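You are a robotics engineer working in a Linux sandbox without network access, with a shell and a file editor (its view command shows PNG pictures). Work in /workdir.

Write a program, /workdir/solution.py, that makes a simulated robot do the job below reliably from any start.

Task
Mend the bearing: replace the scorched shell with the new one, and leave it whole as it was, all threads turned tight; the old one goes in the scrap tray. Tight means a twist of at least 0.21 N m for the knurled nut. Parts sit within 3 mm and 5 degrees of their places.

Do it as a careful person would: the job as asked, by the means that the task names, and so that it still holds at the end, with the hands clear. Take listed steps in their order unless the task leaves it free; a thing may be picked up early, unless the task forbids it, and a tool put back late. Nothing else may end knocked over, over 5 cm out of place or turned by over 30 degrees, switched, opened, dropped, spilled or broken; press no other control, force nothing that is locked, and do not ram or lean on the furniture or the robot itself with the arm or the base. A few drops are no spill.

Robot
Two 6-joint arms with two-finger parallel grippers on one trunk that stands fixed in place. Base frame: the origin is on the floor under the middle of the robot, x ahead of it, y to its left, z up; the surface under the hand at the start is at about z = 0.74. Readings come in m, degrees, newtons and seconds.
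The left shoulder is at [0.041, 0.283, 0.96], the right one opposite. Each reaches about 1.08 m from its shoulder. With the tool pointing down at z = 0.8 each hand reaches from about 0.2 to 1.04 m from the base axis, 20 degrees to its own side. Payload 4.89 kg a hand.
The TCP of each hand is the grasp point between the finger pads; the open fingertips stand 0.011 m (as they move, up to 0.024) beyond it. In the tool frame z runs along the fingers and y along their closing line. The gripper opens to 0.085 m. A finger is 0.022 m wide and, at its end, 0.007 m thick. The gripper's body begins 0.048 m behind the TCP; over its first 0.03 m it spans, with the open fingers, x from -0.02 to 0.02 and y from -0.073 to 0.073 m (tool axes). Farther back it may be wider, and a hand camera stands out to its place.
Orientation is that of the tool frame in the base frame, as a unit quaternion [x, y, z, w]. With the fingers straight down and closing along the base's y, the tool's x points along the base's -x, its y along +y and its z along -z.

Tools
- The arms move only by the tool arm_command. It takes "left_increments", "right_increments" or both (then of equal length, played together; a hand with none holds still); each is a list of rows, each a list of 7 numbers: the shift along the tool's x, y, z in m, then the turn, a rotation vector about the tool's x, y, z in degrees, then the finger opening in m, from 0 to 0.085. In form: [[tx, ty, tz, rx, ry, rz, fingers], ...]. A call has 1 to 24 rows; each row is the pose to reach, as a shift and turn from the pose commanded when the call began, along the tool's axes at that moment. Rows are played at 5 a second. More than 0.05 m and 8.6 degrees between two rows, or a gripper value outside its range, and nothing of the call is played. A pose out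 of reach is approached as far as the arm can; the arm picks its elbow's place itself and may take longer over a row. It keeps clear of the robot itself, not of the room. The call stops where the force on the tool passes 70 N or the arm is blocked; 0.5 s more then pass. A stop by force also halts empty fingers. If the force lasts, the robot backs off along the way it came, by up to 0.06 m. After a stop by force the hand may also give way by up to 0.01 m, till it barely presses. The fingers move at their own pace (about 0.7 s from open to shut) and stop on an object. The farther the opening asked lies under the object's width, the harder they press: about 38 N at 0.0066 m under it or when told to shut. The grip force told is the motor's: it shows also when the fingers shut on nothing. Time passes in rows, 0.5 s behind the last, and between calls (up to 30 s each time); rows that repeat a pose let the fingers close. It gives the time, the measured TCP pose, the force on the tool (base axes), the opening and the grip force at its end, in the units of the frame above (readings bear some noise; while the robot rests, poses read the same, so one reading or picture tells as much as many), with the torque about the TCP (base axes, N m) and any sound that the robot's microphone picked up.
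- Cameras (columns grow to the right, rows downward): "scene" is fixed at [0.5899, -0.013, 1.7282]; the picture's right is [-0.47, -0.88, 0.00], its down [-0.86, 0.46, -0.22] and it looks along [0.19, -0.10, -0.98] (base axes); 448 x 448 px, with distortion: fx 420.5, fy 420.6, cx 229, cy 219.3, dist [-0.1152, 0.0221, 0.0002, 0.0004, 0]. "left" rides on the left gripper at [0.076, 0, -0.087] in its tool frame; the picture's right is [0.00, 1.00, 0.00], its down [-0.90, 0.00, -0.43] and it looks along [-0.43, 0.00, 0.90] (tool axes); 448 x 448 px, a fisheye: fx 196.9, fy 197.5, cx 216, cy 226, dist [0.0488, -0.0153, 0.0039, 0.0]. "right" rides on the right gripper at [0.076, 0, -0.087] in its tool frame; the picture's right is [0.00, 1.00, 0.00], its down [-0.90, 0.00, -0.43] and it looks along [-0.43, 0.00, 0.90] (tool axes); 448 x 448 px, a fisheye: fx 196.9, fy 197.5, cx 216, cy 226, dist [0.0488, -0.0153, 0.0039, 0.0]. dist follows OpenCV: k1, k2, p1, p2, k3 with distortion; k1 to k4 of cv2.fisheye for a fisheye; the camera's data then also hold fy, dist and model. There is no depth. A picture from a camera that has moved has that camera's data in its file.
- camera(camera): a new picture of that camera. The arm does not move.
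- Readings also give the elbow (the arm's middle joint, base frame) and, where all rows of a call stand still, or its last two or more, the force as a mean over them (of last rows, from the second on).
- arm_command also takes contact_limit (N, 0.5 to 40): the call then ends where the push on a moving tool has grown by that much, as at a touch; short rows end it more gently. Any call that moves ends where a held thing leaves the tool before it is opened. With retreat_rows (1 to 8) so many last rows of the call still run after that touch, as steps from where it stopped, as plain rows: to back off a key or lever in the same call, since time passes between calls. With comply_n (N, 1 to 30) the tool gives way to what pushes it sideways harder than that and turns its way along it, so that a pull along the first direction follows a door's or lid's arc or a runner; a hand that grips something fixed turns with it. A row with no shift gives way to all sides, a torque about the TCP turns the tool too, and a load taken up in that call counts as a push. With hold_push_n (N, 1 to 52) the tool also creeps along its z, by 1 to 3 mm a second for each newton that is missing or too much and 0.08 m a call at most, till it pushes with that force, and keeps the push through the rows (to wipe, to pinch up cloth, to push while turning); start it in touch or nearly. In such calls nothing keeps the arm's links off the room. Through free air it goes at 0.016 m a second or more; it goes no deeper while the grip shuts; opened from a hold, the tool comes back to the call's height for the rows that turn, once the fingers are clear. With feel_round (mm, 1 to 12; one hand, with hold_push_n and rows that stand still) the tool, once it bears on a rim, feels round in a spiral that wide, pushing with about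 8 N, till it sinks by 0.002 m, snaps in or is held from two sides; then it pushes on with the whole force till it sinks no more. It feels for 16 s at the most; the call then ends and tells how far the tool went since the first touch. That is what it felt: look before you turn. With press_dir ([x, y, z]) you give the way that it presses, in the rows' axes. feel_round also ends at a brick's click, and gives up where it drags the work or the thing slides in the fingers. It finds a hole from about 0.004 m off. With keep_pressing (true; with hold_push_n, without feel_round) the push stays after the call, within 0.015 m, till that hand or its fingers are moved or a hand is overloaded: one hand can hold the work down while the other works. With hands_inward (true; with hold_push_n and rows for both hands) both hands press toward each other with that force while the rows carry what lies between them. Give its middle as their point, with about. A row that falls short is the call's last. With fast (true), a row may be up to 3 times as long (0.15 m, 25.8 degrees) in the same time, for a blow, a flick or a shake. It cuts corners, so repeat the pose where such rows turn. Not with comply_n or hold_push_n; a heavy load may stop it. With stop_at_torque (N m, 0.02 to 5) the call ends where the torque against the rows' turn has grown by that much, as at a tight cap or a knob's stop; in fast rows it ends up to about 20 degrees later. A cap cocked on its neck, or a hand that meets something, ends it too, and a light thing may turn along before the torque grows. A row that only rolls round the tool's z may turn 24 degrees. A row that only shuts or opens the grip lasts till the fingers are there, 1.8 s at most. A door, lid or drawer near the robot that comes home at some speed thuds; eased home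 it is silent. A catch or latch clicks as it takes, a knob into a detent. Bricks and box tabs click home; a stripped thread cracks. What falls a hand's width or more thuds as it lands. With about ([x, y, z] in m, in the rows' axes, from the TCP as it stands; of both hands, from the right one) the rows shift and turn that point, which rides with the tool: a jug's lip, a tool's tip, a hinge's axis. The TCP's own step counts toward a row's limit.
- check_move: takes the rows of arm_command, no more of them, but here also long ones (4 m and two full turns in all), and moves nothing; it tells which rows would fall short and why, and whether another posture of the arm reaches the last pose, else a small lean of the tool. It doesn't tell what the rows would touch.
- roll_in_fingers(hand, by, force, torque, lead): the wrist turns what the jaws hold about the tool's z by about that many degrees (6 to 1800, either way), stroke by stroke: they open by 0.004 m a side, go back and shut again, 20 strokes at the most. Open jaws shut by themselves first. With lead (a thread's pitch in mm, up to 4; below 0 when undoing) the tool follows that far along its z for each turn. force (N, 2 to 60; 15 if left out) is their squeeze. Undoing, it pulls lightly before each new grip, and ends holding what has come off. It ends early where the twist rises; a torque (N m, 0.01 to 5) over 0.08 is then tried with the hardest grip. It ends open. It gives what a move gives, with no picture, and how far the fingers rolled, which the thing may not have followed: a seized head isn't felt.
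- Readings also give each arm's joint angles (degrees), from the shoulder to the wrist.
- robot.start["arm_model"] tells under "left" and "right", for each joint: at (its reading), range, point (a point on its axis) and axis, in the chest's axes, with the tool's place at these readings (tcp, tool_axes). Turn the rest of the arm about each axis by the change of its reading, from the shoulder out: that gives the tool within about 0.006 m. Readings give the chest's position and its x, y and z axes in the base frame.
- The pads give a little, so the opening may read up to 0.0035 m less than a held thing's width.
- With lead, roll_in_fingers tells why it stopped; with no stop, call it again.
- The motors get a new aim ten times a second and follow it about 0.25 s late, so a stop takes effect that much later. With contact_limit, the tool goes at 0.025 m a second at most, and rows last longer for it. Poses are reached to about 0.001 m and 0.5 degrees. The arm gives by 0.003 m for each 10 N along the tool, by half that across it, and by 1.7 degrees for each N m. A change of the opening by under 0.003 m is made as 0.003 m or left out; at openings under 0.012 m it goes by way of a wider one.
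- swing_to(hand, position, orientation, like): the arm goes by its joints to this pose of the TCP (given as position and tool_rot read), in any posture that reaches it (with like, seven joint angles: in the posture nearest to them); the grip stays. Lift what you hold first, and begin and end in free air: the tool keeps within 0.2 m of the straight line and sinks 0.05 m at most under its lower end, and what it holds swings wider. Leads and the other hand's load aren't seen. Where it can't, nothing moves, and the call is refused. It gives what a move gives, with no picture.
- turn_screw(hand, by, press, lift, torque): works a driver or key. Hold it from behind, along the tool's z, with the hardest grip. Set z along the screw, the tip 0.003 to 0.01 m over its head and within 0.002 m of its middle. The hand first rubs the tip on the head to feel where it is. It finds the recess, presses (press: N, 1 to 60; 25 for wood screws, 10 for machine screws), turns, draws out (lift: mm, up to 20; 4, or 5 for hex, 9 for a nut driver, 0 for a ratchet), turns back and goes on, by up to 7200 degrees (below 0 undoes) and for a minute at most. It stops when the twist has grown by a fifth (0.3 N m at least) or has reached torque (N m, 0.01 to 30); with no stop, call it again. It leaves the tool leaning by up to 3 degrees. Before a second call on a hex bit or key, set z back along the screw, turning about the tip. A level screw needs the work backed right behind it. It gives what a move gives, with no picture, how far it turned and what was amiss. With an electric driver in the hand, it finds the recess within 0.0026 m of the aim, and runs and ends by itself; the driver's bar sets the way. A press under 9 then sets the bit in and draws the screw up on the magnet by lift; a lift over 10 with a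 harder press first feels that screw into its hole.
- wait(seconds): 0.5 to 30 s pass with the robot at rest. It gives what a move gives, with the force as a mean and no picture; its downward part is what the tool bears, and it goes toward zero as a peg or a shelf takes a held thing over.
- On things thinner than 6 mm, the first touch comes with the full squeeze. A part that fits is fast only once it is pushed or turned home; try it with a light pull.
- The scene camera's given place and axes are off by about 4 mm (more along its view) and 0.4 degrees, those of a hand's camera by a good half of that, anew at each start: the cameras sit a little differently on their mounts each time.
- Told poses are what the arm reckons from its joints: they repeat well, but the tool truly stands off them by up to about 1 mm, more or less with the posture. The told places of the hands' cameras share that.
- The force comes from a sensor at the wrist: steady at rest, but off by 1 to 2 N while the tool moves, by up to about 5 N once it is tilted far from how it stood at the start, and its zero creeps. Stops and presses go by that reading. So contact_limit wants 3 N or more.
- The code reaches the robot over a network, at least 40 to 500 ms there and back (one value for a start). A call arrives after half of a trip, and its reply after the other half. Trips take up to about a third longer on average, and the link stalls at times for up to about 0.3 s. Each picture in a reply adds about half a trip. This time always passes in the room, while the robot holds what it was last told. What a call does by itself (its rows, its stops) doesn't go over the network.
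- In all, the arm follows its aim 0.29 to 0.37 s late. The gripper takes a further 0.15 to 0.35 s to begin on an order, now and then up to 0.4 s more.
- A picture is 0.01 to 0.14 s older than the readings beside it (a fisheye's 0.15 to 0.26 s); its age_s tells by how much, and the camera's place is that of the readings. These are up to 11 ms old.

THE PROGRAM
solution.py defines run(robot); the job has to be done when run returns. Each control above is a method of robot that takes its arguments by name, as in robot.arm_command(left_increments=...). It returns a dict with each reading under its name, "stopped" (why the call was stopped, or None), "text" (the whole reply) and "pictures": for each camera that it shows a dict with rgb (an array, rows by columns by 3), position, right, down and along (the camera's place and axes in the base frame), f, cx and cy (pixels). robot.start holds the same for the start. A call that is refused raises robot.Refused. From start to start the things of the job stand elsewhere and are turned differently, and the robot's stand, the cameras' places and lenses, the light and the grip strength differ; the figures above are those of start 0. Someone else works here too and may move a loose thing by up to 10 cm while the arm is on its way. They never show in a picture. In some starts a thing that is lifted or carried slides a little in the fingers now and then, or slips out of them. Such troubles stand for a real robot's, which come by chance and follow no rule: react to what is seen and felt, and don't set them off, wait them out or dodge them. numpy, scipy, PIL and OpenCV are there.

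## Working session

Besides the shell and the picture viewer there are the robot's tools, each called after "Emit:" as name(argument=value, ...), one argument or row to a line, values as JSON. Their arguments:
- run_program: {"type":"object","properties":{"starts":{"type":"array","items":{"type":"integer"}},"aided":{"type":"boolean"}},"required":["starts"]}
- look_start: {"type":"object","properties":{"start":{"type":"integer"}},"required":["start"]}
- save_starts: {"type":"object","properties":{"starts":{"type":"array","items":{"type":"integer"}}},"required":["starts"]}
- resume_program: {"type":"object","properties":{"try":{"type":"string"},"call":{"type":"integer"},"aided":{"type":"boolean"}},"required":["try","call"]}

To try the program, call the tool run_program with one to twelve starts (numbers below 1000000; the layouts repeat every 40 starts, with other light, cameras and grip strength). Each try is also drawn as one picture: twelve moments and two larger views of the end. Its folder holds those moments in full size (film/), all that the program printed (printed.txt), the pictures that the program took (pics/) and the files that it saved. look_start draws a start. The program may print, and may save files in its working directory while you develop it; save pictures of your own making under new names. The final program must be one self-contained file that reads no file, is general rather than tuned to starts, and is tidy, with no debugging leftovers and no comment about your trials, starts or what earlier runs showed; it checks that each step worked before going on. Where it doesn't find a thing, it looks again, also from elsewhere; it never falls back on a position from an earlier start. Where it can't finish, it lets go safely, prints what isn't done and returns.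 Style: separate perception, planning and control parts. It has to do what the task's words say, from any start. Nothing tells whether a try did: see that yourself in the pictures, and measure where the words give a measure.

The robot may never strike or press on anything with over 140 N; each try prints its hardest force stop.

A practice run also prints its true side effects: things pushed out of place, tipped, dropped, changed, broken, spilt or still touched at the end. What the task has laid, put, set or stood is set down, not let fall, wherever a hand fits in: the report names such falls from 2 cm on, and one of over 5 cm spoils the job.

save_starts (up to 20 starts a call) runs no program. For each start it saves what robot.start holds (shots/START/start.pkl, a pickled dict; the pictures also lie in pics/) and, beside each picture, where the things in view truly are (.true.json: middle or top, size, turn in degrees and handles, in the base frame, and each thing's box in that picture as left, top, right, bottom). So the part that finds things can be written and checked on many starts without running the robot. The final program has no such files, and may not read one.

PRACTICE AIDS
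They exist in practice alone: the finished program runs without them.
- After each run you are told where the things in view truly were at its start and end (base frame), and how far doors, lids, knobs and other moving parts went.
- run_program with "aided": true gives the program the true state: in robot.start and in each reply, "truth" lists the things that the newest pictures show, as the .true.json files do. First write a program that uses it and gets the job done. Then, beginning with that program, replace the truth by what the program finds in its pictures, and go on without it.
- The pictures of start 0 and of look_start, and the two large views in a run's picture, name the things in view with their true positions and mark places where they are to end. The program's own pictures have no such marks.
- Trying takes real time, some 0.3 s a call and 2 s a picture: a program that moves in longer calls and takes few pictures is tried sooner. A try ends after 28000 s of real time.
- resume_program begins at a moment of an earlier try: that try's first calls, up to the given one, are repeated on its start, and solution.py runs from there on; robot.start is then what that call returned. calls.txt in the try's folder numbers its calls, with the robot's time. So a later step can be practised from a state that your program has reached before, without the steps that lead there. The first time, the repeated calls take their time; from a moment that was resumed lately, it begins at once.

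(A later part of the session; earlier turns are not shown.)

```bash
cd /workdir; cat src/40_plan.py
```

```text
# ======================================================================================================
# Planning: what is known of the workplace, what an arm reaches, and how to take, carry and lay things
# ======================================================================================================

STANDOFF = 45 * MM
Goal = namedtuple('Goal', 'places cost')
Goal.__doc__ = 'Poses for a part that are as good as one another, and their cost.'
Transfer = namedtuple('Transfer', 'grasp place')


class Part:
    """A thing of the job: its seat in the bearing's frame, its pose (None while it is held or unknown), and
    whether the hand that had it last set it down."""

    def __init__(self, name, kind, seat=None):
        self.name, self.kind, self.seat = name, kind, seat
        self.place, self.set_down = None, False

    @property
    def middle(self):
        return carry(self.place, self.kind.shape.middle)


class Workplace:
    """All that is known of the table and the things on it."""

    def __init__(self):
        self.table, self.map = NOMINAL_TABLE, TableMap()
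        self.bearing = Part('bearing', BEARING)
        self.tray, self.board = Part('scrap tray', TRAY), Part('parts board', BOARD)
        self.old_shell = Part('scorched shell', OLD_SHELL, np.eye(4))
        self.new_shell = Part('new shell', NEW_SHELL, np.eye(4))
        self.cap = Part('cap', CAP, np.eye(4))
        self.nuts = [Part(name, NUT, shift(side * STUD_OFFSET, 0, CAP_TOP))
                     for name, side in (('first nut', -1), ('second nut', 1))]
        self.parts = [self.bearing, self.tray, self.board, self.old_shell, self.new_shell, self.cap, *self.nuts]

    def set_bearing(self, place):
        """From here on the bearing is known as a housing with parts on their seats."""
        self.bearing.kind, self.bearing.place = HOUSING, place
        self.table = place[2, 3] - SHAFT_HEIGHT
        for part in (self.old_shell, self.cap, *self.nuts):
            part.place = self.seat(part)

    def seat(self, part):
        return self.bearing.place @ part.seat

    def height_on_seat(self, part):
        """How far a part stands above its seat, or None if it is not in line with that."""
        offset = inverse(self.seat(part)) @ part.place
        return offset[2, 3] if np.hypot(*offset[:2, 3]) < 4 * MM and lean(offset) < 10 else None

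    def lies_in_tray(self, part):
        middle = carry(inverse(self.tray.place), part.middle)
        return np.all(np.abs(middle - TRAY.shape.middle) < np.ptp(TRAY.shape.hull, axis=0) / 2)

    def bodies(self, without=None):
        return [Body(part.kind.shape, part.place) for part in self.parts
                if part.place is not None and part is not without]

    def obstacles(self, without=None):
        """Points all over the known things."""
        return np.vstack([np.zeros((0, 3))] + [carry(body.place, points) for body in self.bodies(without)
                                               for points in (body.shape.outline, body.shape.points)])

    def clutter_tops(self):
        heights = self.map.clutter.ravel()
        return np.c_[self.map.centres, self.table + heights][heights > 0]

    def depth_in_clutter(self, points, thick=False):
        """How deep the worst of each group of points lies in the room that unknown things may take.
        Thick points stand for an arm's links, and need room to their sides too."""
        heights = self.map.at(self.map.clutter_nearby if thick else self.map.clutter, points)
        return np.maximum((self.table + heights - points[..., 2]) * (heights > 0), 0).max(-1)


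class Chain:
    """The joints of one arm, to tell which tool poses it reaches and in what posture."""

    LEAST_BEND, END_MARGIN = 14, 8
    LINK_ROOM = 0.09

    def __init__(self, start, hand):
        model = start['arm_model'][hand]
        chest = pose(start['chest position'], np.transpose(start['chest axes']))
        real = np.linalg.norm(model['axis'], axis=1) > 0.5
        self.axes = unit(np.array(model['axis'])[real]) @ chest[:3, :3].T
        self.points = carry(chest, np.array(model['point'])[real])
        self.home = np.array(model['at'])[real]
        self.limits = np.array(model['range'])[real] + (self.END_MARGIN, -self.END_MARGIN)
        self.limits[2, 0] = self.LEAST_BEND
        self.tool = chest @ pose(model['tcp'], Rotation.from_matrix(np.transpose(model['tool_axes'])).as_matrix())
        self.roll_sign = np.sign(self.axes[-1] @ self.tool[:3, 2])

    def forward(self, angles):
        """For rows of joint angles: the tool's pose, and each joint's axis and place."""
        frames, axes, points = np.tile(np.eye(4), (len(angles), 1, 1)), [], []
        for axis, point, change in zip(self.axes, self.points, np.radians(angles - self.home).T):
            axes.append(frames[:, :3, :3] @ axis)
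            points.append(frames[:, :3, :3] @ point + frames[:, :3, 3])
            step = np.tile(np.eye(4), (len(angles), 1, 1))
            step[:, :3, :3] = Rotation.from_rotvec(np.outer(change, axis)).as_matrix()
            step[:, :3, 3] = point - step[:, :3, :3] @ point
            frames = frames @ step
        return frames @ self.tool, np.stack(axes, 1), np.stack(points, 1)

    def postures(self, tools):
        """For each tool pose: whether it is reached, the wrist's roll, and points under the forearm and wrist."""
        angles = np.tile(self.home, (len(tools), 1))
        angles[:, -1] += self.roll_sign * roll_between(self.tool, tools)
        for _ in range(18):
            reached, axes, points = self.forward(angles)
            misses = np.c_[tools[:, :3, 3] - reached[:, :3, 3],
                           Rotation.from_matrix(tools[:, :3, :3] @ reached[:, :3, :3].swapaxes(1, 2)).as_rotvec()]
            slopes = np.concatenate([np.cross(axes, reached[:, None, :3, 3] - points), axes], axis=2)
            steps = np.linalg.solve(slopes @ slopes.swapaxes(1, 2) + 1e-4 * np.eye(6), slopes @ misses[..., None])[..., 0]
            angles += np.degrees(steps / np.maximum(1, np.abs(steps).max(1, keepdims=True) / 0.4))
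            angles[:, :-1] = np.clip(angles[:, :-1], *self.limits[:-1].T)
        rolls = self.roll_sign * wrap(angles[:, -1])
        good = (np.abs(misses).max(1) < 1 * MM) & (np.abs(rolls) < self.limits[-1, 1])
        links = np.linspace(points[:, 2:5], points[:, 3:6], 5, axis=1).reshape(len(tools), -1, 3)
        return good, rolls, links - (0, 0, self.LINK_ROOM)


class Planner:
    """Chooses grasps, places, viewpoints and routes by their costs."""

    MOST_TILT, SIDE_ROOM, HEADROOM, LOWEST_CARRY = 55, 20 * MM, 10 * MM, 50 * MM

    def __init__(self, work):
        self.work = work

    def efforts(self, arm, tools):
        """The cost for an arm of each tool pose; endless where it does not get there."""
        good, rolls, links = arm.chain.postures(tools)
        good &= links[..., 2].min(1) > self.work.table
        costs = np.abs(rolls - arm.roll) / 400 + self.work.depth_in_clutter(links, thick=True) / 0.02
        return np.where(good, costs, np.inf)

    def crowding(self, tool, gripper, obstacles):
        """The cost of having little room round the gripper; endless where it would touch something."""
        room = gripper.clearance(tool, obstacles[np.linalg.norm(obstacles - tool[:3, 3], axis=1) < 0.15])
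        if room < 0.5 * MM:
            return np.inf
        return 3 * max(0.0, 1 - room / (12 * MM)) + self.work.depth_in_clutter(carry(tool, gripper.corners)) / 0.03

    def tilt_costs(self, tools, grasps):
        """The cost of each tool pose's tilt; endless where it is too flat, or its gripper would touch the table."""
        tilts = np.degrees(np.arccos(np.clip(-tools[:, 2, 2], -1, 1)))
        steep = np.nonzero(tilts < self.MOST_TILT)[0]
        lowest = np.array([(grasps[k].gripper.corners @ tools[k, 2, :3]).min() + tools[k, 2, 3] for k in steep])
        costs = np.full(len(tools), np.inf)
        costs[steep] = np.where(lowest > self.work.table + 1.3 * MM, tilts[steep] / 25, np.inf)
        return costs

    def suited(self, grasps, goals):
        """The grasps in which the table lets a part stand as one of the goals has it."""
        ways_up = {tuple(np.round(place[2], 3)): place for goal in goals for place in goal.places}
        tools = np.array([grasp.tool for grasp in grasps])
        costs = [self.tilt_costs(place @ tools, grasps) for place in ways_up.values()]
        return [grasp for grasp, *own in zip(grasps, *costs) if min(own, default=np.inf) < np.inf]

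    def ranked(self, arm, tools, grasps, costs, obstacles):
        """Yields the cost and index of each tool pose that the arm can take with its grasp, the cheap ones first."""
        costs = costs + self.tilt_costs(tools, grasps)
        usable = np.argsort(costs)[:np.isfinite(costs).sum()]
        for batch in (usable[k:k + 100] for k in range(0, len(usable), 100)):
            totals = costs[batch] + self.efforts(arm, lifted(tools[batch], STANDOFF))
            entries = [(total + self.crowding(tools[k], grasps[k].gripper, obstacles), k)
                       for total, k in zip(totals, batch) if total < np.inf]
            yield from sorted(entry for entry in entries if entry[0] < np.inf)

    def takes(self, arm, part, place, grasps):
        """Yields the cost and grasp for each way to take a part that lies at this place."""
        tools = place @ np.reshape([grasp.tool for grasp in grasps], (-1, 4, 4))
        costs = np.array([grasp.cost for grasp in grasps])
        for cost, k in self.ranked(arm, tools, grasps, costs, self.work.obstacles(part)):
            yield cost, grasps[k]

    def put(self, arm, part, grasp, goals):
        """The cost and place of the best goal for a part held in this grasp; the place is None if there is none."""
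        places = np.reshape([place for goal in goals for place in goal.places], (-1, 4, 4))
        costs = np.array([goal.cost for goal in goals for _ in goal.places])
        best = next(self.ranked(arm, places @ grasp.tool, [grasp] * len(costs), costs, self.work.obstacles(part)), None)
        return (np.inf, None) if best is None else (best[0], places[best[1]])

    def transfer(self, arm, part, grasps, goals):
        """The best way to take a part and bring it to one of the goals, or None."""
        takes = islice(self.takes(arm, part, part.place, self.suited(grasps, goals)), 120)
        ways = ((cost, grasp, *self.put(arm, part, grasp, goals)) for cost, grasp in takes)
        ways = [(take + put, Transfer(grasp, place))
                for take, grasp, put, place in islice((way for way in ways if way[3] is not None), 6)]
        return min(ways, key=lambda way: way[0])[1] if ways else None

    def reaches_over(self, arm, points, height):
        """For each point, the least cost of holding the tool straight down at a height over it."""
        tools = np.array([shift(*point[:2], height) @ turn('z', angle) @ DOWN for point in points for angle in (0, 90)])
        return self.efforts(arm, tools).reshape(-1, 2).min(1)

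    def fitness_cost(self, arm):
        """How ill an arm suits the work: it has to reach the studs, and should reach the tray and the table round."""
        work = self.work
        studs = [work.seat(nut)[:3, 3] for nut in work.nuts]
        tray = [] if work.tray.place is None else [work.tray.middle]
        around = circle(0.12, work.bearing.place[:2, 3], sides=8)
        return (self.reaches_over(arm, studs, work.table + 0.16).sum()
                + np.minimum(self.reaches_over(arm, studs + tray, work.table + 0.07), 20).sum()
                + np.minimum(self.reaches_over(arm, around, work.table + 0.07), 5).mean())

    def spots(self, part, rest, arms, count=5):
        """Goals on bare table near the bearing, clear of its edge and of other things, that all these arms reach."""
        work, shape = self.work, part.kind.shape
        room = work.map.room(work.bodies(part))
        steps = np.arange(-0.36, 0.37, 0.015)
        points = np.array(list(product(steps, steps))) + work.bearing.place[:2, 3]
        points = points[work.map.at(room, points) > 25 * MM]
        if not len(points):
            return []
        ways = np.array([turn('z', angle) @ rest for angle in range(0, 360, 30)])
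        feet = points[:, None, None] + np.array([carry(way, shape.hull)[:, :2] for way in ways])
        free, inland = work.map.at(room, feet).min(2), work.map.at(work.map.inland, feet).min(2)
        costs = (np.linalg.norm(points - work.bearing.place[:2, 3], axis=1)[:, None] / 0.08
                 + work.map.at(work.map.clutter_nearby, feet).max(2) / 0.06
                 + np.maximum(40 * MM - free, 0) / (8 * MM) + np.maximum(90 * MM - inland, 0) / (25 * MM))
        costs[(free < 10 * MM) | (inland < 25 * MM)] = np.inf
        for arm in arms:
            costs += self.reaches_over(arm, points, work.table + 0.2)[:, None]
        goals = []
        for _ in range(count):
            k = costs.min(1).argmin()
            goals += [Goal(part.kind.twins(shift(*points[k], work.table) @ way), cost)
                      for way, cost in zip(ways, costs[k]) if cost < np.inf]
            costs[np.linalg.norm(points - points[k], axis=1) < 40 * MM] = np.inf
        return goals

    def steps_to_upright(self, part, arm, main):
        """Yields lists of goals for an arm that moves a part, the better ones first: upright; lying so that the
        main arm can set it upright next; lying in each of the other ways, from the least tilted one on."""
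        upright = self.spots(part, part.kind.rests[0], {arm, main})
        yield upright
        lying = [self.spots(part, rest, {arm, main}, 3) for rest in part.kind.rests[1:]]
        righting = self.suited(part.kind.grasps, upright)
        onward = [Goal(goal.places, goal.cost + next(self.takes(main, part, goal.places[0], righting), [np.inf])[0])
                  for goals in lying for goal in goals]
        yield [goal for goal in onward if goal.cost < np.inf]
        yield from lying

    def in_tray(self, part):
        floor = self.work.tray.place @ shift(z=TRAY_FLOOR)
        return [Goal(part.kind.twins(floor @ turn('z', angle) @ rest), 0.0)
                for rest in part.kind.rests for angle in range(0, 360, 30)]

    def viewpoint(self, arm, point, height, unlike=()):
        """The cost and tool pose of the best view down on a point, from elsewhere than the camera places given."""
        choices = list(product((0.0, 0.04, 0.07, 0.10, 0.14, 0.19), range(0, 360, 30)))
        tools = np.array([shift(*point[:2], self.work.table + height) @ turn('z', angle) @ DOWN @ shift(-ahead)
                          for ahead, angle in choices])
        corners = Gripper(FULL_OPENING).corners @ tools[:, :3, :3].swapaxes(1, 2) + tools[:, None, :3, 3]
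        costs = self.efforts(arm, tools) + self.work.depth_in_clutter(corners) / 0.03
        costs += np.array([abs(ahead - 0.04) / 0.03 for ahead, _ in choices])
        for earlier in unlike:
            costs += np.maximum(0.09 - gap((tools @ CAMERA_PLACE)[:, :3], earlier), 0) / 0.02
        best = tools[costs.argmin()]
        return costs.min(), at_height(best, max(best[2, 3], self.clear_height(best, best, arm.solid)))

    def clear_height(self, start, end, solid):
        """The least height of the tool at which the points that ride with it pass over everything on a way."""
        offsets = np.vstack([solid @ frame[:3, :3].T for frame in (start, end)])
        radii = gap(offsets, 0) + self.SIDE_ROOM
        things = np.vstack([self.work.obstacles(), self.work.clutter_tops() + (0, 0, self.HEADROOM)])
        gaps = distances_to_line(things, start[:3, 3], end[:3, 3])
        near = gaps < radii.max()
        depths = np.where(radii > gaps[near, None], -offsets[:, 2], -np.inf).max(1)
        return np.max(things[near, 2] + depths + self.HEADROOM,
                      initial=self.work.table + self.LOWEST_CARRY - offsets[:, 2].min())

    def route(self, start, end, solid):
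        """The poses to pass on a way that goes up, across and down."""
        height = self.clear_height(start, end, solid)
        return [at_height(frame, height) for frame in (start, end) if frame[2, 3] < height - 3 * MM] + [end]
```

```bash
cd /workdir; cat src/50_control.py
```

```text
# ======================================================================================================
# Control: cameras, arm moves, and the skills of the hands
# ======================================================================================================

class Mishap(Exception):
    """A step did not go as planned; it can be tried again."""


class Unfinished(Exception):
    """The job cannot be finished."""


Load = namedtuple('Load', 'part grasp')


class Camera:
    def __init__(self, robot, name, mount):
        self.robot, self.name, self.mount = robot, name, mount
        self.tint = table_tint(robot.start['pictures'][name]['rgb'])

    def view(self, blockers=()):
        return View(self.robot.camera(camera=self.name)['pictures'][self.name], self.tint, self.mount, blockers)


class Arm:
    """One arm, its gripper and its camera. Rows count from the commanded pose, so that is kept as the aim."""

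    ROW_TURN, ROW_ROLL, CALL_ROWS = 8.0, 23.9, 21

    def __init__(self, robot, hand, readings):
        self.robot, self.hand, self.readings = robot, hand, readings
        self.chain = Chain(robot.start, hand)
        self.camera = Camera(robot, hand, Estimate(np.eye(4), 2.5, 0.3))
        self.aim, self.opening = self.tool, min(self.width, FULL_OPENING)
        self.load, self.parked = None, False

    def reading(self, name):
        return self.readings[f'{self.hand}_{name}']

    @property
    def tool(self):
        return pose(self.reading('position'), Rotation.from_quat(self.reading('tool_rot')).as_matrix())

    @property
    def width(self):
        return self.reading('width')

    @property
    def roll(self):
        """The wrist's angle, counted about the tool's z."""
        return self.chain.roll_sign * self.reading('joint angles')[-1]

    @property
    def twist(self):
        """The torque against a roll about the tool's z."""
        return -np.dot(self.reading('moment'), self.tool[:3, 2])

    @property
    def load_place(self):
        return self.tool @ inverse(self.load.grasp.tool)

    @property
    def solid(self):
        """Points, in the tool's frame, that outline the gripper and what it holds."""
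        if not self.load:
            return Gripper(0.0, FULL_OPENING).corners
        hull = carry(inverse(self.load.grasp.tool), self.load.part.kind.shape.hull)
        return np.vstack([self.load.grasp.gripper.corners, hull])

    def _note(self, reply):
        """Takes the readings of a reply in, and makes sure that the load is still held."""
        self.readings.update(reply)
        if self.load and (self.width < self.load.grasp.width - 4 * MM or 'left the tool' in (reply['stopped'] or '')):
            part, part.place = self.load.part, self.load_place
            self.load, self.aim = None, self.tool
            raise Mishap(f'the {part.name} slipped out of the fingers')

    def _play(self, steps, end, **limits):
        """Plays steps (a shift, then a rotation vector in degrees). Tells whether one of the limits ended them."""
        start, rows = self.aim, [[*map(float, step), float(self.opening)] for step in steps]
        try:
            reply = self.robot.arm_command(**{f'{self.hand}_increments': rows}, **limits)
        except self.robot.Refused as refusal:
            raise Mishap(f'a move was refused ({refusal})') from refusal
        self._note(reply)
        stopped, line = reply['stopped'] or '', unit(end[:3, 3] - start[:3, 3])
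        if "row's line" in stopped:
            self.aim = pose(start[:3, 3] + line * (line @ (self.tool[:3, 3] - start[:3, 3])), start[:3, :3])
        elif stopped or any('out of reach' in name for name in reply):
            self.aim = self.tool
        else:
            self.aim = end
        if stopped and 'asked' not in stopped:
            raise Mishap(f'the {self.hand} arm was stopped')
        return bool(stopped)

    def move(self, target, opening=None, stride=0.04, **limits):
        """Goes straight to a pose, rolling the way that the wrist allows. Tells whether a limit ended the move."""
        self.opening = self.opening if opening is None else opening
        start, way = self.aim, target[:3, 3] - self.aim[:3, 3]
        roll = roll_between(start, target)
        if abs(roll) > 5 or np.linalg.norm(way) > 0.1:
            wanted = self.chain.postures(target[None])[1][0] - self.roll
            roll = wanted + wrap(roll - wanted)
        swing = motion_of(inverse(start @ turn('z', roll)) @ target) * (0, 0, 0, 1, 1, 1)
        angle = np.hypot(roll, np.degrees(np.linalg.norm(swing)))
        count = 1 + int(max(np.linalg.norm(way) / stride, angle / self.ROW_TURN))
        path = [pose(share * way) @ start @ turn('z', share * roll) @ small_motion(share * swing)
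                for share in np.arange(1, count + 1) / count]
        for leg in np.array_split(path, 1 + (count - 1) // self.CALL_ROWS):
            steps = np.array([motion_of(inverse(self.aim) @ frame) for frame in leg])
            if self._play(np.c_[steps[:, :3], np.degrees(steps[:, 3:])], leg[-1], **limits):
                return True
        if not limits and np.linalg.norm(way) > 0.01:
            drift = motion_of(inverse(self.aim) @ self.tool)
            self.aim = self.aim @ small_motion(drift * (1.0 if np.linalg.norm(drift[:3]) > 4 * MM else 0.3))
        return False

    def feel_to(self, target, force, stride=3 * MM):
        """Moves slowly towards a pose till the hand meets this force; tells whether it did."""
        return self.move(target, stride=stride, contact_limit=force)

    def roll_by(self, degrees, lead=0.0, row=ROW_ROLL, **limits):
        """Rolls round the tool's z, advancing by a lead for each turn. Tells whether a limit ended the roll."""
        count, advance = int(np.ceil(abs(degrees) / row + 1e-6)), lead * degrees / 360
        steps = np.outer(np.arange(1, count + 1) / count, (0, 0, advance, 0, 0, degrees))
        return self._play(steps, self.aim @ shift(z=advance) @ turn('z', degrees), **limits)

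    def grip(self, opening):
        self.opening = float(np.clip(opening, 0.0, FULL_OPENING))
        self._play([np.zeros(6)], self.aim)

    def settle(self):
        self._note({'stopped': None, **self.robot.wait(seconds=0.5)})

    def squeezes(self):
        """Whether the fingers, once at rest, press on something."""
        if self.width > self.opening + 2 * MM:
            self.settle()
        return self.width > self.opening + 2 * MM

    def view(self, of_load=False):
        """A picture from the hand's camera, once the arm is at rest."""
        self.settle()
        blockers = [Body(Gripper(self.width), self.tool)]
        if self.load and not of_load:
            blockers.append(Body(self.load.part.kind.shape, self.load_place))
        return self.camera.view(blockers)


class Hands:
    """Carries things about with either arm, while the other waits out of the way."""

    PARKING = {'left': (0.55, 0.38, 1.10), 'right': (0.55, -0.38, 1.10)}
    SQUEEZE, TOUCH = 8 * MM, 5.0

    def __init__(self, robot, planner):
        readings = dict(robot.start)
        self.arms = [Arm(robot, hand, readings) for hand in self.PARKING]
        self.planner = planner

    def _follow(self, arm, target, opening):
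        *route, end = self.planner.route(arm.aim, target, arm.solid)
        stride = 20 * MM if arm.load else 40 * MM
        for waypoint in route:
            arm.move(waypoint, stride=stride)
        arm.move(end, opening, stride)

    def park(self, arms=None):
        for arm in self.arms if arms is None else arms:
            if not arm.parked:
                target = pose(self.PARKING[arm.hand]) @ DOWN
                if arm.aim[2, 3] > self.planner.work.table + 0.2:
                    arm.move(at_height(arm.aim, max(arm.aim[2, 3], target[2, 3])))
                self._follow(arm, target, None)
                arm.parked = True

    def travel(self, arm, target, opening=None):
        self.park([other for other in self.arms if other is not arm])
        arm.parked = False
        self._follow(arm, target, opening)

    def reach_round(self, arm, part, grasp):
        """Brings the open fingers to either side of a part."""
        tool = part.place @ grasp.tool
        self.travel(arm, tool @ shift(z=-STANDOFF), grasp.opening)
        arm.feel_to(tool, self.TOUCH, 5 * MM)
        if distance(arm.tool, tool) > 4 * MM:
            self.withdraw(arm)
            raise Mishap(f'the fingers did not get round the {part.name}')

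    def shut_on(self, arm, part, grasp):
        arm.grip(grasp.width - self.SQUEEZE)
        if abs(arm.width - grasp.width) > 3.5 * MM:
            self.release(arm, grasp.opening)
            raise Mishap(f'the fingers did not shut on the {part.name}')

    def lift(self, arm, part, grasp):
        """Raises a part that the fingers have shut on, no higher than it has to go to be clear."""
        arm.load, part.place, part.set_down = Load(part, grasp), None, False
        height = max(self.planner.clear_height(arm.aim, arm.aim, arm.solid), arm.aim[2, 3] + 5 * MM)
        arm.move(at_height(arm.aim, height), stride=10 * MM)

    def take(self, arm, part, grasp):
        self.reach_round(arm, part, grasp)
        self.shut_on(arm, part, grasp)
        self.lift(arm, part, grasp)

    def withdraw(self, arm):
        arm.move(arm.aim @ shift(z=-STANDOFF), stride=15 * MM)

    def release(self, arm, opening):
        arm.load = None
        arm.grip(opening)
        self.withdraw(arm)

    def lay(self, arm, place):
        """Lowers the load till it rests on something at this place, and lets it go."""
        part, grasp = arm.load
        tool = place @ grasp.tool
        self.travel(arm, lifted(tool, STANDOFF))
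        touched = arm.feel_to(lifted(tool, -15 * MM), self.TOUCH)
        if not touched or arm.tool[2, 3] > tool[2, 3] + 15 * MM:
            arm.move(lifted(tool, STANDOFF))
            raise Mishap(f'the {part.name} did not come to rest where it should')
        part.place, part.set_down = place, True
        self.release(arm, grasp.opening)

    def let_go(self, arm):
        """Lowers the load where it is till it rests on something, and leaves it there."""
        arm.feel_to(lifted(arm.aim, self.planner.work.table - 10 * MM - carry(arm.aim, arm.solid)[:, 2].min()), self.TOUCH)
        self.release(arm, arm.load.grasp.opening)


class Threads:
    """Turns the knurled nuts on their studs, a stroke of the wrist at a time."""

    STROKE_END, OPEN, LIGHT, HARD = 165, 36 * MM, 24 * MM, 0.0
    RESISTANCE, AIM_TWIST, LEAST_TWIST = 0.1, 0.35, 0.27

    def __init__(self, arm):
        self.arm = arm

    def wind_back(self, direction):
        self.arm.grip(self.OPEN)
        self.arm.roll_by(-direction * self.STROKE_END - self.arm.roll)

    def stroke(self, direction, **limits):
        """Turns the nut with a light grip as far as the wrist goes; gives the angle and whether a limit ended it."""
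        self.arm.grip(self.LIGHT)
        if self.arm.width < self.LIGHT + 1.5 * MM:
            raise Mishap('the fingers missed the nut')
        before = self.arm.roll
        stopped = self.arm.roll_by(direction * self.STROKE_END - before, THREAD_PITCH, **limits)
        return abs(self.arm.roll - before), stopped

    def holds(self):
        """Whether the nut in the fingers withstands a light pull; if not, it has been lifted a little."""
        start = self.arm.aim
        held = self.arm.feel_to(lifted(start, 7 * MM), 4.0, 1.5 * MM)
        if held:
            self.arm.move(start)
        return held

    def undo(self, height):
        """Unscrews the nut between the fingers, which stands this high on its seat, and ends holding it."""
        to_go = (THREAD_START - CAP_TOP - height) / THREAD_PITCH * 360
        for count in range(12):
            self.wind_back(-1)
            if count == 0 or to_go < -360:
                self.arm.grip(self.HARD)
                self.arm.roll_by(-20, row=3)
            to_go -= self.stroke(-1)[0]
            if to_go < 0 and not self.holds():
                return
        raise Mishap('the nut did not come off')

    def tighten(self):
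        """Turns the nut on in small steps with the hardest grip; gives the greatest twist that it took."""
        self.arm.grip(self.OPEN)
        idle = self.arm.twist
        if self.arm.roll > self.STROKE_END - 90:
            self.arm.roll_by(-120)
        self.arm.settle()
        idle = (idle + self.arm.twist) / 2
        self.arm.grip(self.HARD)
        twists = [0.0]
        while twists[-1] < self.AIM_TWIST and len(twists) <= (36 if max(twists) > 0.12 else 18):
            self.arm.roll_by(2.5, row=1.25)
            twists.append(self.arm.twist - idle)
        self.arm.grip(self.OPEN)
        return max(twists)

    def run_down(self):
        """Screws the nut between the fingers on till it is tight; gives the number of turns that this took."""
        turned = 0.0
        for _ in range(14):
            self.wind_back(1)
            angle, resisted = self.stroke(1, stop_at_torque=self.RESISTANCE)
            turned += angle
            if (resisted or turned > 7 * 360) and self.tighten() > self.LEAST_TWIST:
                return turned / 360
        raise Mishap('the nut did not get tight')
```

```bash
cd /workdir; cat src/60_job.py
```

```text
# ======================================================================================================
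# The job: looking for things with the robot's cameras, and the steps of the repair
# ======================================================================================================

class Seeker:
    """Moves the cameras to where they see a thing, and keeps what is known of the workplace up to date."""

    CLOSE, HIGH = 0.13, 0.24

    def __init__(self, robot, work, planner, hands):
        self.work, self.planner, self.hands = work, planner, hands
        self.scene_camera = Camera(robot, 'scene', Estimate(np.eye(4)))

    def overview(self):
        self.hands.park()
        return self.scene_camera.view()

    def look_at(self, point, height, unlike=()):
        """A picture down on a point from the arm that is best placed for it; None if no arm gets there."""
        choices = [(*self.planner.viewpoint(arm, point, height, unlike), arm) for arm in self.hands.arms]
        cost, tool, arm = min(choices, key=lambda choice: choice[0] + (choice[2] is not self.hands.arms[0]))
        if cost == np.inf:
            return None
        self.hands.travel(arm, tool, None if arm.load else FULL_OPENING)
        return arm.view()

    def map_table(self, view, without=None):
        self.work.map.add(view, self.work.bodies(without), self.work.table)

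    def survey(self):
        """Notes roughly where the things stand, as far as the scene camera shows them."""
        work, view = self.work, self.overview()
        for part in (work.bearing, work.tray, work.board, work.new_shell):
            sightings = rough_sightings(view, part.kind, work.bodies(), work.table)
            part.place = sightings[0].place if sightings else None
        self.map_table(view)

    def wide_views(self, part):
        """Yields views to search in: over the part's last place, from the scene camera, then all along the table."""
        nearby = [] if part.place is None else [part.middle]
        sweep = [(x, y) for y in (0.0, -0.2, -0.4, 0.2, 0.4) for x in (0.75, 0.5)]
        for point in (*nearby, None, *sweep):
            view = self.overview() if point is None else self.look_at(point, self.HIGH)
            if view is not None:
                self.map_table(view, part)
                yield view

    def leads(self, part):
        """Yields the points where a part may be, the likeliest first."""
        if part.place is not None:
            yield part.middle
        for view in self.wide_views(part):
            for sighting in rough_sightings(view, part.kind, self.work.bodies(part), self.work.table)[:3]:
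                yield carry(sighting.place, part.kind.shape.middle)

    def sightings(self, part, views, point, earlier):
        """The likeliest poses for a part about a point, loose or on its seat, by the newest view alone and by
        that together with the one before it, from which the earlier sightings come."""
        work, kind, known = self.work, part.kind, self.work.bodies(part)
        sightings = [sighting for sighting in find_poses(kind, views[-1], known, work.table, point, 0.15)
                     if work.map.at(work.map.inland, sighting.place[:3, 3]) > 8 * MM]
        if part.seat is not None and gap(point, work.seat(part)[:3, 3]) < 0.06:
            sightings += [judge(kind, lifted(work.seat(part), height), views[-1:], known, work.table, SEAT_FREEDOM)
                          for height in ((0.0, THREAD_START - CAP_TOP) if kind is NUT else (0.0,))]
        if part.set_down:
            sightings.append(judge(kind, part.place, views[-1:], known, work.table, LEVEL_FREEDOM))
        sightings = varied(kind, best_first(sightings), 8)
        if len(views) > 1:
            joint = [judge(kind, place, views[-2:], known, work.table, freedom)
                     for place, _, freedom in sightings + earlier]
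            sightings = joint + [sighting._replace(score=0.8 * sighting.score) for sighting in sightings]
        if part.set_down:
            sightings = [sighting._replace(score=1.1 * sighting.score) if kind.alike(sighting.place, part.place)
                         else sighting for sighting in sightings]
        return [sighting for sighting in varied(kind, best_first(sightings), 8) if sighting.score > 0.4 * kind.clear_score]

    def look_closely(self, part, point):
        """Looks for a part about a point, and again from other sides while its pose is in doubt."""
        kind, views, sightings = part.kind, [], []
        while len(views) < 4:
            view = self.look_at(point, self.CLOSE, [view.eye for view in views])
            if view is None:
                break
            views.append(view)
            sightings = self.sightings(part, views, point, sightings)
            found = [Body(kind.shape, sighting.place) for sighting in sightings[:1]]
            self.work.map.add(view, self.work.bodies(part) + found, self.work.table)
            if not sightings:
                break
            place, score, freedom = sightings[0]
            aimed_at, point = point, carry(place, kind.shape.middle)
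            firm = len(views) > 1 or (freedom is not FULL_FREEDOM and lean(place) < 10)
            if firm and score > kind.clear_score * (1 - 0.07 * (len(views) - 1)) and gap(aimed_at, point) < 0.05:
                break
        if not sightings or sightings[0].score < 0.7 * kind.clear_score:
            return False
        part.place = sightings[0].place if part.place is None else kind.twin_like(sightings[0].place, part.place)
        return True

    def find(self, part):
        """Finds a part closely enough to work on it, searching ever wider."""
        tried = []
        for point in self.leads(part):
            if sum(gap(point, earlier) < 0.03 for earlier in tried) < 2:
                tried.append(point)
                if self.look_closely(part, point):
                    return
        raise Unfinished(f'the {part.name} was not found')

    def measure_bearing(self, arm):
        """Fits the bearing and the mount of this arm's camera together, from four sides and a touch on a nut."""
        work, hands = self.work, self.hands
        over = lifted(work.bearing.place, 0.095) @ DOWN
        tools = over @ np.array([turn('z', angle) for angle in range(0, 360, 15)])
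        rolls = arm.chain.postures(tools)[1]
        views = []
        for roll in np.sign(arm.roll + 1e-6) * np.array([135, 45, -45, -135]):
            hands.travel(arm, tools[np.abs(rolls - roll).argmin()], FULL_OPENING)
            views.append(arm.view())
        body = Body(BEARING.shape, Estimate(work.bearing.place, 5, (0.2, 0.2, 5)))
        arm.camera.mount.restart()
        fit_edges(views, [body], WIDE_REACHES)
        nut_top = pose(carry(body.place @ work.nuts[0].seat, (0, 0, NUT_HEIGHT + tip_reach(0))), arm.aim[:3, :3])
        arm.move(lifted(nut_top, 20 * MM), 0.0)
        if not arm.feel_to(lifted(nut_top, -8 * MM), 4.0, 1.5 * MM):
            raise Mishap('the fingers did not feel the bearing where it seemed to be')
        arm.settle()
        body = Body(BEARING.shape, Estimate(lifted(body.place, arm.tool[2, 3] - nut_top[2, 3]), (3, 3, 0), (0.2, 0.2, 3)))
        hands.withdraw(arm)
        if fit_edges(views, [body], WIDE_REACHES[2:]) < 0.9 * BEARING.clear_score or lean(body.place) > 0.7:
            raise Mishap('the pictures of the bearing do not agree')
        arm.camera.mount = Estimate(arm.camera.mount.value)
        work.set_bearing(body.place)
        for view in views:
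            self.map_table(view)

    def measure_load(self, arm):
        """Fits how the load sits in the fingers, together with the housing below; gives the housing's pose."""
        part, grasp = arm.load
        view = arm.view(of_load=True)
        scenery = self.work.bodies(self.work.bearing)
        housing = Body(HOUSING.shape, Estimate(self.work.bearing.place, 0.5, (0, 0, 0.3)))
        place, score, _ = fit_held(part.kind, arm.tool, arm.load_place, view, [housing, *scenery])
        if score < 0.6 * part.kind.clear_score:
            raise Mishap(f'the {part.name} does not show in the fingers as it should')
        arm.load = Load(part, grasp._replace(tool=inverse(place) @ arm.tool))
        fit_edges([view], [housing], (3, 2, 1.5), [Body(part.kind.shape, place), *scenery])
        return housing.place


class Job:
    """The steps of the repair. Each can be begun again after a mishap."""

    TRIES = 6
    NUDGES = [(0, 0), (0, 0)] + circle(0.9, sides=4) + [(0, 0)] + circle(1.6, start=30, end=390, sides=6)

    def __init__(self, robot):
        self.work = Workplace()
        self.planner = Planner(self.work)
        self.hands = Hands(robot, self.planner)
        self.seeker = Seeker(robot, self.work, self.planner, self.hands)

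    @property
    def main(self):
        return self.hands.arms[0]

    def steps(self):
        work = self.work
        return [('find and measure the bearing', self.get_bearings, ()),
                *((f'unscrew the {nut.name}', self.set_aside, (nut,)) for nut in work.nuts),
                ('take the cap off', self.set_aside, (work.cap,)),
                ('put the scorched shell in the scrap tray', self.scrap, (work.old_shell,)),
                ('seat the new shell', self.mount, (work.new_shell,)),
                ('put the cap on', self.mount, (work.cap,)),
                *((f'screw the {nut.name} on tight', self.screw_on, (nut,)) for nut in work.nuts),
                (f'check that the {work.nuts[0].name} is still tight', self.retighten, (work.nuts[0],)),
                ('check that the scorched shell is still in the tray', self.scrap, (work.old_shell,))]

    def persist(self, step, *arguments):
        """Does a step, and begins it again after each mishap."""
        for _ in range(self.TRIES):
            try:
                self.empty_hands()
                return step(*arguments)
            except Mishap as mishap:
                print(f'Trying again: {mishap}.')
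        raise Unfinished('it failed too often')

    def empty_hands(self):
        for arm in self.hands.arms:
            if arm.load:
                self.seeker.map_table(arm.view())
                self.lay_aside(arm, arm.load.part.kind.rests)
            elif arm.squeezes():
                self.hands.release(arm, arm.width + 8 * MM)

    def lay_aside(self, arm, rests):
        part, grasp = arm.load
        for rest in rests:
            place = self.planner.put(arm, part, grasp, self.planner.spots(part, rest, {arm, self.main}))[1]
            if place is not None:
                return self.hands.lay(arm, place)
        raise Unfinished(f'there is no room to lay the {part.name} down')

    def get_bearings(self):
        """Finds the things, and chooses the main arm: the one that best reaches the bearing and the tray."""
        work, planner = self.work, self.planner
        self.seeker.survey()
        if work.bearing.place is None:
            self.seeker.find(work.bearing)
        self.hands.arms.sort(key=planner.fitness_cost)
        self.seeker.find(work.bearing)
        self.hands.arms.sort(key=lambda arm: planner.fitness_cost(arm) == np.inf)
        self.seeker.measure_bearing(self.main)
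        for part in (work.tray, work.new_shell):
            if part.place is None:
                self.seeker.find(part)

    def reach_round_nut(self, nut):
        """Brings the main hand's fingers round a nut that is on its stud; gives their grasp."""
        nut.place = lifted(self.work.seat(nut), self.work.height_on_seat(nut))
        for _, grasp in self.planner.takes(self.main, nut, nut.place, NUT.seating):
            self.hands.reach_round(self.main, nut, grasp)
            return grasp
        raise Unfinished(f'the {nut.name} is out of reach')

    def take_off(self, part):
        """Takes a part straight off the bearing if it sits there squarely; tells whether it did."""
        height = self.work.height_on_seat(part)
        if height is None:
            return False
        if part.kind is NUT:
            grasp = self.reach_round_nut(part)
            Threads(self.main).undo(height)
            self.hands.shut_on(self.main, part, grasp)
            self.hands.lift(self.main, part, grasp)
            return True
        for _, grasp in self.planner.takes(self.main, part, part.place, part.kind.seating):
            self.hands.take(self.main, part, grasp)
            return True
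        return False

    def locate(self, part):
        """Finds a part, unless it sits untouched where the bearing's measure puts it."""
        if part.place is None or not np.allclose(part.place, self.work.seat(part)):
            self.seeker.find(part)

    def set_aside(self, part):
        self.locate(part)
        if self.take_off(part):
            self.lay_aside(self.main, part.kind.rests[:1])
        elif part.kind.shape.lowest(part.place) > self.work.table + 3 * MM:
            self.lay_anew(part)

    def lay_anew(self, part):
        """Moves a loose part to a free spot in the main arm's reach, and as near to upright as can be done."""
        arms = self.hands.arms
        for choices in zip(*(self.planner.steps_to_upright(part, arm, self.main) for arm in arms)):
            for arm, goals in zip(arms, choices):
                transfer = self.planner.transfer(arm, part, part.kind.grasps, goals)
                if transfer:
                    self.hands.take(arm, part, transfer.grasp)
                    return self.hands.lay(arm, transfer.place)
        raise Mishap(f'there is no way to take the {part.name} where it lies')

    def scrap(self, part):
        """Sets a part down in the scrap tray, and makes sure that it shows there."""
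        work = self.work
        for _ in range(self.TRIES):
            self.locate(part)
            if not self.take_off(part):
                self.seeker.find(work.tray)
                in_tray = work.lies_in_tray(part)
                if in_tray and part.set_down:
                    return
                if not self.take_for_tray(part):
                    if in_tray:
                        return
                    self.lay_anew(part)
                    continue
            arm = next(arm for arm in self.hands.arms if arm.load)
            self.seeker.find(work.tray)
            place = self.planner.put(arm, part, arm.load.grasp, self.planner.in_tray(part))[1]
            if place is None:
                self.lay_aside(arm, part.kind.rests)
            else:
                self.hands.lay(arm, place)
        raise Mishap(f'the {part.name} does not show in the tray')

    def take_for_tray(self, part):
        """Takes a loose part in a grasp in which it can be set down in the tray; tells whether there was one."""
        for arm in self.hands.arms:
            transfer = self.planner.transfer(arm, part, part.kind.grasps, self.planner.in_tray(part))
            if transfer:
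                self.hands.take(arm, part, transfer.grasp)
                return True
        return False

    def fetch(self, part, seats):
        """Takes a part with the main hand in a grasp that suits one of its seats; gives that seat."""
        goals = [Goal(self.work.bearing.place @ np.array(seats), 0.0)]
        for _ in range(self.TRIES):
            self.seeker.find(part)
            if self.take_off(part):
                return min(seats, key=lambda seat: angle_between(self.work.bearing.place @ seat, self.main.load_place))
            transfer = self.planner.transfer(self.main, part, part.kind.seating, goals)
            if transfer:
                self.hands.take(self.main, part, transfer.grasp)
                return inverse(self.work.bearing.place) @ transfer.place
            self.lay_anew(part)
        raise Mishap(f'the {part.name} could not be laid ready')

    def insert(self, seat, entry, force, is_home):
        """Lowers the load onto a seat, from the height at which it could first touch, and tries beside
        that line where it meets something on the way."""
        arm, part = self.main, self.main.load.part
        self.hands.travel(arm, lifted(self.work.bearing.place @ seat, entry + 14 * MM) @ arm.load.grasp.tool)
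        for nudge in self.NUDGES:
            if nudge == (0, 0):
                arm.move(at_height(arm.aim, (lifted(self.work.bearing.place @ seat, entry + 10 * MM) @ arm.load.grasp.tool)[2, 3]))
                place = self.seeker.measure_load(arm) @ seat
            tool = shift(*np.multiply(nudge, MM)) @ place @ arm.load.grasp.tool
            if lean(tool @ DOWN) > 25 or self.planner.efforts(arm, lifted(tool, entry)[None])[0] == np.inf:
                raise Mishap(f'the {part.name} has turned in the fingers')
            arm.move(at_height(tool, max(arm.aim[2, 3], tool[2, 3])))
            arm.feel_to(lifted(tool, -4 * MM), force, 2 * MM)
            if is_home(arm.tool[2, 3] - tool[2, 3]):
                return
            arm.move(lifted(arm.aim, 5 * MM))
        arm.move(lifted(tool, entry + 14 * MM))
        raise Mishap(f'the {part.name} did not go onto its seat')

    def mount(self, part):
        """Puts the shell on the shaft, or the cap over the studs the way round that it was."""
        arm, work = self.main, self.work
        seats = [part.seat] if part.kind is CAP else part.kind.twins(part.seat)
        entry, force = (STUD_TOP, 9.0) if part.kind is CAP else (18 * MM, 6.0)
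        self.insert(self.fetch(part, seats), entry, force, lambda height: height < 2.5 * MM)
        part.place = work.seat(part)
        self.hands.release(arm, arm.load.grasp.opening)
        self.seeker.find(part)
        height = work.height_on_seat(part)
        if height is None or height > 5 * MM:
            raise Mishap(f'the {part.name} does not show on its seat')
        part.place = work.seat(part)

    def screw_on(self, nut):
        arm, threads = self.main, Threads(self.main)
        thread_start = lifted(nut.seat, THREAD_START - CAP_TOP)
        seat = self.fetch(nut, nut.kind.twins(thread_start))
        arm.grip(Threads.LIGHT)
        self.insert(seat, STUD_TOP - THREAD_START, 5.0, lambda height: height < 2.2 * MM and threads.holds())
        nut.place, arm.load = self.work.bearing.place @ seat, None
        arm.grip(Threads.OPEN)
        arm.move(min((nut.place @ grasp.tool for grasp in NUT.seating), key=lambda tool: angle_between(tool, arm.aim)))
        turns = threads.run_down()
        self.hands.withdraw(arm)
        if turns < 5.2:
            raise Mishap('the nut jammed on its way')
        nut.place = self.work.seat(nut)

    def retighten(self, nut):
        self.reach_round_nut(nut)
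        twist = Threads(self.main).tighten()
        self.hands.withdraw(self.main)
        if twist < Threads.LEAST_TWIST:
            raise Mishap(f'the {nut.name} is not tight')

    def wind_up(self):
        """Lays down what is still held, and takes the hands clear."""
        for count in range(self.TRIES):
            try:
                for arm in self.hands.arms:
                    if arm.load and count >= 2:
                        self.hands.let_go(arm)
                self.empty_hands()
                return self.hands.park()
            except (Mishap, Unfinished) as trouble:
                print(f'While clearing away: {trouble}.')


def run(robot):
    job = Job(robot)
    to_do = job.steps()
    try:
        while to_do:
            name, step, arguments = to_do[0]
            job.persist(step, *arguments)
            print(f'Done: {name}.')
            to_do.pop(0)
    except Unfinished as reason:
        print(f'Giving up: {reason}. Not done: {"; ".join(step[0] for step in to_do)}.')
    job.wind_up()
```

```bash
cd /workdir; cat dev/trace.py dev/drop.py dev/s.sh dev/m1.py dev/ed.py
```

```text
# ---- development trace ----
import pickle as _pk, time as _tm
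_LOG = []; _TRUTH = {}
import builtins as _bi
def print(*a):
    t = ' '.join(map(str, a))
    with open('trace.txt', 'a') as f: f.write(t + '\n')
    if t.startswith(('Giving', 'While')) or (t.startswith('Trying') and not globals().get('_QUIET')): _bi.print(t[:110])
def _f(T):
    if T is None: return 'None'
    return '[%.1f %.1f %.1f] h%.1f l%.1f' % (*(T[:3,3]*1000), heading(T), lean(T))
def _wrapm(cls, name, show):
    old = getattr(cls, name)
    def new(self, *a, **k):
        t0 = _tm.process_time()
        r = old(self, *a, **k)
        print(show(self, r, *a, **k), '(%.1fs)' % (_tm.process_time()-t0))
        return r
    setattr(cls, name, new)
class _Rob:
    def __init__(s, r): s.r, s.start, s.Refused, s.n = r, r.start, r.Refused, 0
    def arm_command(s, **k):
        r = s.r.arm_command(**k); s.n += 1
        h = 'left' if 'left_increments' in k else 'right'; rows = k[h+'_increments']
        T = pose(r[h+'_position'], Rotation.from_quat(r[h+'_tool_rot']).as_matrix())
        print('    #%d %.1f %s n%d %s j6 %.0f F%s Mz%.2f w%.1f g%.0f %s %s %s' % (s.n, r['time'], h[0], len(rows), _f(T@DOWN), r[h+'_joint angles'][6], r[h+'_wrist_force'], r[h+'_moment'][2], r[h+'_width']*1000, r[h+'_grip_force'],
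              {a[:7]:b for a,b in k.items() if 'incr' not in a} or '', (r['stopped'] or '')[:100].replace('the force on the tool changed by as much as was asked','CONTACT'), [(a,str(r[a])[:80]) for a in r if 'reach' in a or 'sound' in a or 'hear' in a] or ''))
        return r
    def wait(s, **k): s.n += 1; return s.r.wait(**k)
    def camera(s, **k):
        r = s.r.camera(**k); s.n += 1
        if 'truth' in r:
            _TRUTH['now'] = r['truth']
        return r
_oldview = Camera.view
def _view(self, blockers=()):
    pic = self.robot.camera(camera=self.name)['pictures'][self.name]
    v = View(pic, self.tint, self.mount, blockers); w = _JOB[0].work
    _LOG.append(dict(n=self.robot.n, cam=self.name, pic=pic, tint=self.tint, mount=(self.mount.prior, self.mount.spread), table=w.table, truth=_TRUTH.get('now'),
                     places={p.name: p.place for p in w.parts}, arms={a.hand: (a.tool, a.width, a.load and (a.load.part.name, a.load.grasp.tool)) for a in _JOB[0].hands.arms}))
    print('  view %d (#%d) %s' % (len(_LOG)-1, self.robot.n, self.name))
    return v
Camera.view = _view
def _true(name):
    name = {'cap':'bearing cap','bearing':'bearing cap','first nut':'knurled nut','second nut':'knurled nut'}.get(name, name)
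    return ['%s y%.0f t%d' % (t['centre'], t['yaw'], t['tilt']) for t in _TRUTH.get('now', []) if t['name']==name and 'centre' in t] or ''
def _sg(s, r, part, views, point, earlier):
    _LOG[-1].update(part=part.name, point=point, nth=len(views), found=[tuple(x) for x in r])
    if not r: return '  sighting %s none %s' % (part.name, _true(part.name))
    x = r[0]
    return '  sighting %s %.2f%s mid %s h%.0f l%.0f %s next %s' % (part.name, x.score, 'F' if x.freedom is FULL_FREEDOM else 'S' if x.freedom is SEAT_FREEDOM else 'L', np.round(carry(x.place, part.kind.shape.middle)*1000,1).tolist(), heading(x.place), lean(x.place), _true(part.name), ['%.2f' % y.score for y in r[1:2]])
_wrapm(Seeker, 'sightings', _sg)
_wrapm(Seeker, 'survey', lambda s, r: '  survey ' + '; '.join('%s %s' % (p.name, _f(p.place)) for p in s.work.parts if p.place is not None))
_wrapm(Seeker, 'measure_bearing', lambda s, r, arm: '  bearing %s %s mount %s' % (arm.hand, _f(s.work.bearing.place), np.round(motion_of(arm.camera.mount.value)*[1e3,1e3,1e3,57.3,57.3,57.3],2)))
_wrapm(Seeker, 'measure_load', lambda s, r, arm: '  housing moved %s load %s %s' % (np.round(motion_of(inverse(s.work.bearing.place)@r)*[1e3,1e3,1e3,57.3,57.3,57.3],2), np.round(carry(arm.load_place, arm.load.part.kind.shape.middle)*1000,1), _true(arm.load.part.name)))
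_wrapm(Planner, 'transfer', lambda s, r, arm, part, g, goals: '  transfer %s %s %s' % (arm.hand, part.name, r and 'cost %.1f w%.0f take %s put %s' % (r.grasp.cost, r.grasp.width*1000, _f(part.place@r.grasp.tool@DOWN), _f(r.place))))
_wrapm(Threads, 'tighten', lambda s, r: '  tighten %.2f' % r)
_wrapm(Threads, 'run_down', lambda s, r: '  run down %.2f turns' % r)
_oldheld = fit_held
def fit_held(kind, tool, place, view, known):
    r = _oldheld(kind, tool, place, view, known)
    print('  held %.2f change in tool axes' % r.score, np.round(motion_of(inverse(tool) @ r.place @ inverse(place) @ tool)*[1e3,1e3,1e3,57.3,57.3,57.3],1))
    return r
_oldfit = fit_edges
def fit_edges(views, *a, **k):
    r = _oldfit(views, *a, **k)
    if len(views) > 1: print('  joint fit %.2f' % r)
    return r
_JOB = []
_oldinit = Job.__init__
def _init(self, robot): _oldinit(self, robot); _JOB.append(self)
Job.__init__ = _init
_oldrun = run
def run(robot):
    try: _oldrun(_Rob(robot))
    finally: _pk.dump(_LOG, open('log.pkl', 'wb'))

# ---- development harness: lets parts fall ----
import random as _rd
_QUIET = True
_COUNT = {}; _RNG = _rd.Random()
Job.TRIES = 9
def _want(arm, p):
    return arm.load and _COUNT.get((arm.load.part.name, len(_DONE)), 0) < 1 and _RNG.random() < p
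def _drop(arm):
    load, op = arm.load, arm.opening
    _COUNT[(load.part.name, len(_DONE))] = 1
    print('DROP', load.part.name, _f(arm.load_place))
    arm.load = None; arm.grip(op + 0.016); arm.grip(op); arm.load = load; arm.settle()
_DONE = []
_oldpersist = Job.persist
def _persist(self, *a):
    r = _oldpersist(self, *a); _DONE.append(1); return r
Job.persist = _persist
def _lift(self, arm, part, grasp):
    arm.load, part.place, part.set_down = Load(part, grasp), None, False
    height = max(self.planner.clear_height(arm.aim, arm.aim, arm.solid), arm.aim[2, 3] + 5 * MM)
    if _want(arm, 0.4):
        arm.move(shift(_RNG.gauss(0, .0007), _RNG.gauss(0, .0007)) @ at_height(arm.aim, height - _RNG.uniform(0, 0.3) * (height - arm.aim[2, 3])), stride=10 * MM); _drop(arm)
    arm.move(at_height(arm.aim, height), stride=10 * MM)
Hands.lift = _lift
def _follow(self, arm, target, opening):
    *route, end = self.planner.route(arm.aim, target, arm.solid)
    for waypoint in route + [end]:
        if gap(waypoint[:3, 3], arm.aim[:3, 3]) > 0.03 and _want(arm, 0.5):
            arm.move(pose(_RNG.uniform(0.1, 0.9) * (waypoint[:3, 3] - arm.aim[:3, 3])) @ arm.aim, stride=20 * MM); _drop(arm)
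        arm.move(waypoint, opening if waypoint is end else None, 20 * MM if arm.load else 40 * MM)
Hands._follow = _follow
#!/bin/bash
# summary of a trace: events only
grep -v "^    #\|joint fit\|^  view\|housing moved" runs/$1/trace.txt | cut -c1-${2:-150}
exec(open('dev/base.py').read())
KINDS={'bearing':HOUSING,'scrap tray':TRAY,'parts board':BOARD,'scorched shell':OLD_SHELL,'new shell':NEW_SHELL,'cap':CAP,'first nut':NUT,'second nut':NUT}
def logview(e,of_load=False):
    bl=[]
    if e['cam']!='scene':
        tool,w,load=e['arms'][e['cam']]; bl=[Body(Gripper(w),tool)]
        if load and not of_load: bl.append(Body(KINDS[load[0]].shape,tool@inverse(load[1])))
    m=Estimate(e['mount'][0]); m.spread=e['mount'][1]
    v=View(e['pic'],e['tint'],m,bl); v.rgb=np.asarray(e['pic']['rgb']); return v
def logbodies(e,without=None):
    K=dict(KINDS)
    if e['places']['cap'] is None and e['places']['first nut'] is None and e['places']['second nut'] is None: K['bearing']=BEARING
    return [Body(K[n].shape,p) for n,p in e['places'].items() if p is not None and n!=without]
def mapim(m,bodies):
    im=np.zeros(m.evidence.shape+(3,),np.uint8)
    im[m.evidence>0]=(0,90,0); im[m.inland>0]+=np.uint8((60,0,0)); im[...,2]=np.clip(m.clutter/0.28*255,0,255)
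    im=cv2.resize(im,None,fx=2,fy=2,interpolation=0)
    px=lambda p:(int((p[1]+0.9)/0.0025),int(p[0]/0.0025))
    for b in bodies:
        for p in carry(b.place,b.shape.hull): cv2.circle(im,px(p),1,(255,255,255))
    return im[100:,100:620][::-1,::-1].copy()
if __name__=='__main__' and len(sys.argv)>1 and sys.argv[0].endswith('m1.py'):
    ims=[]
    for run in sys.argv[1:]:
        L=pickle.load(open(f'runs/{run}/log.pkl','rb')); m=TableMap()
        for k,e in enumerate(L):
            b=logbodies(e if k else L[1]); m.add(logview(e),b,e['table'])
            if k in (0,6,len(L)-1): ims.append(mapim(m,b))
    grid(ims,3)
def sub(f,a,b):
    f='/workdir/src/'+f; s=open(f).read(); assert s.count(a)==1,(f,a,s.count(a)); open(f,'w').write(s.replace(a,b))
```

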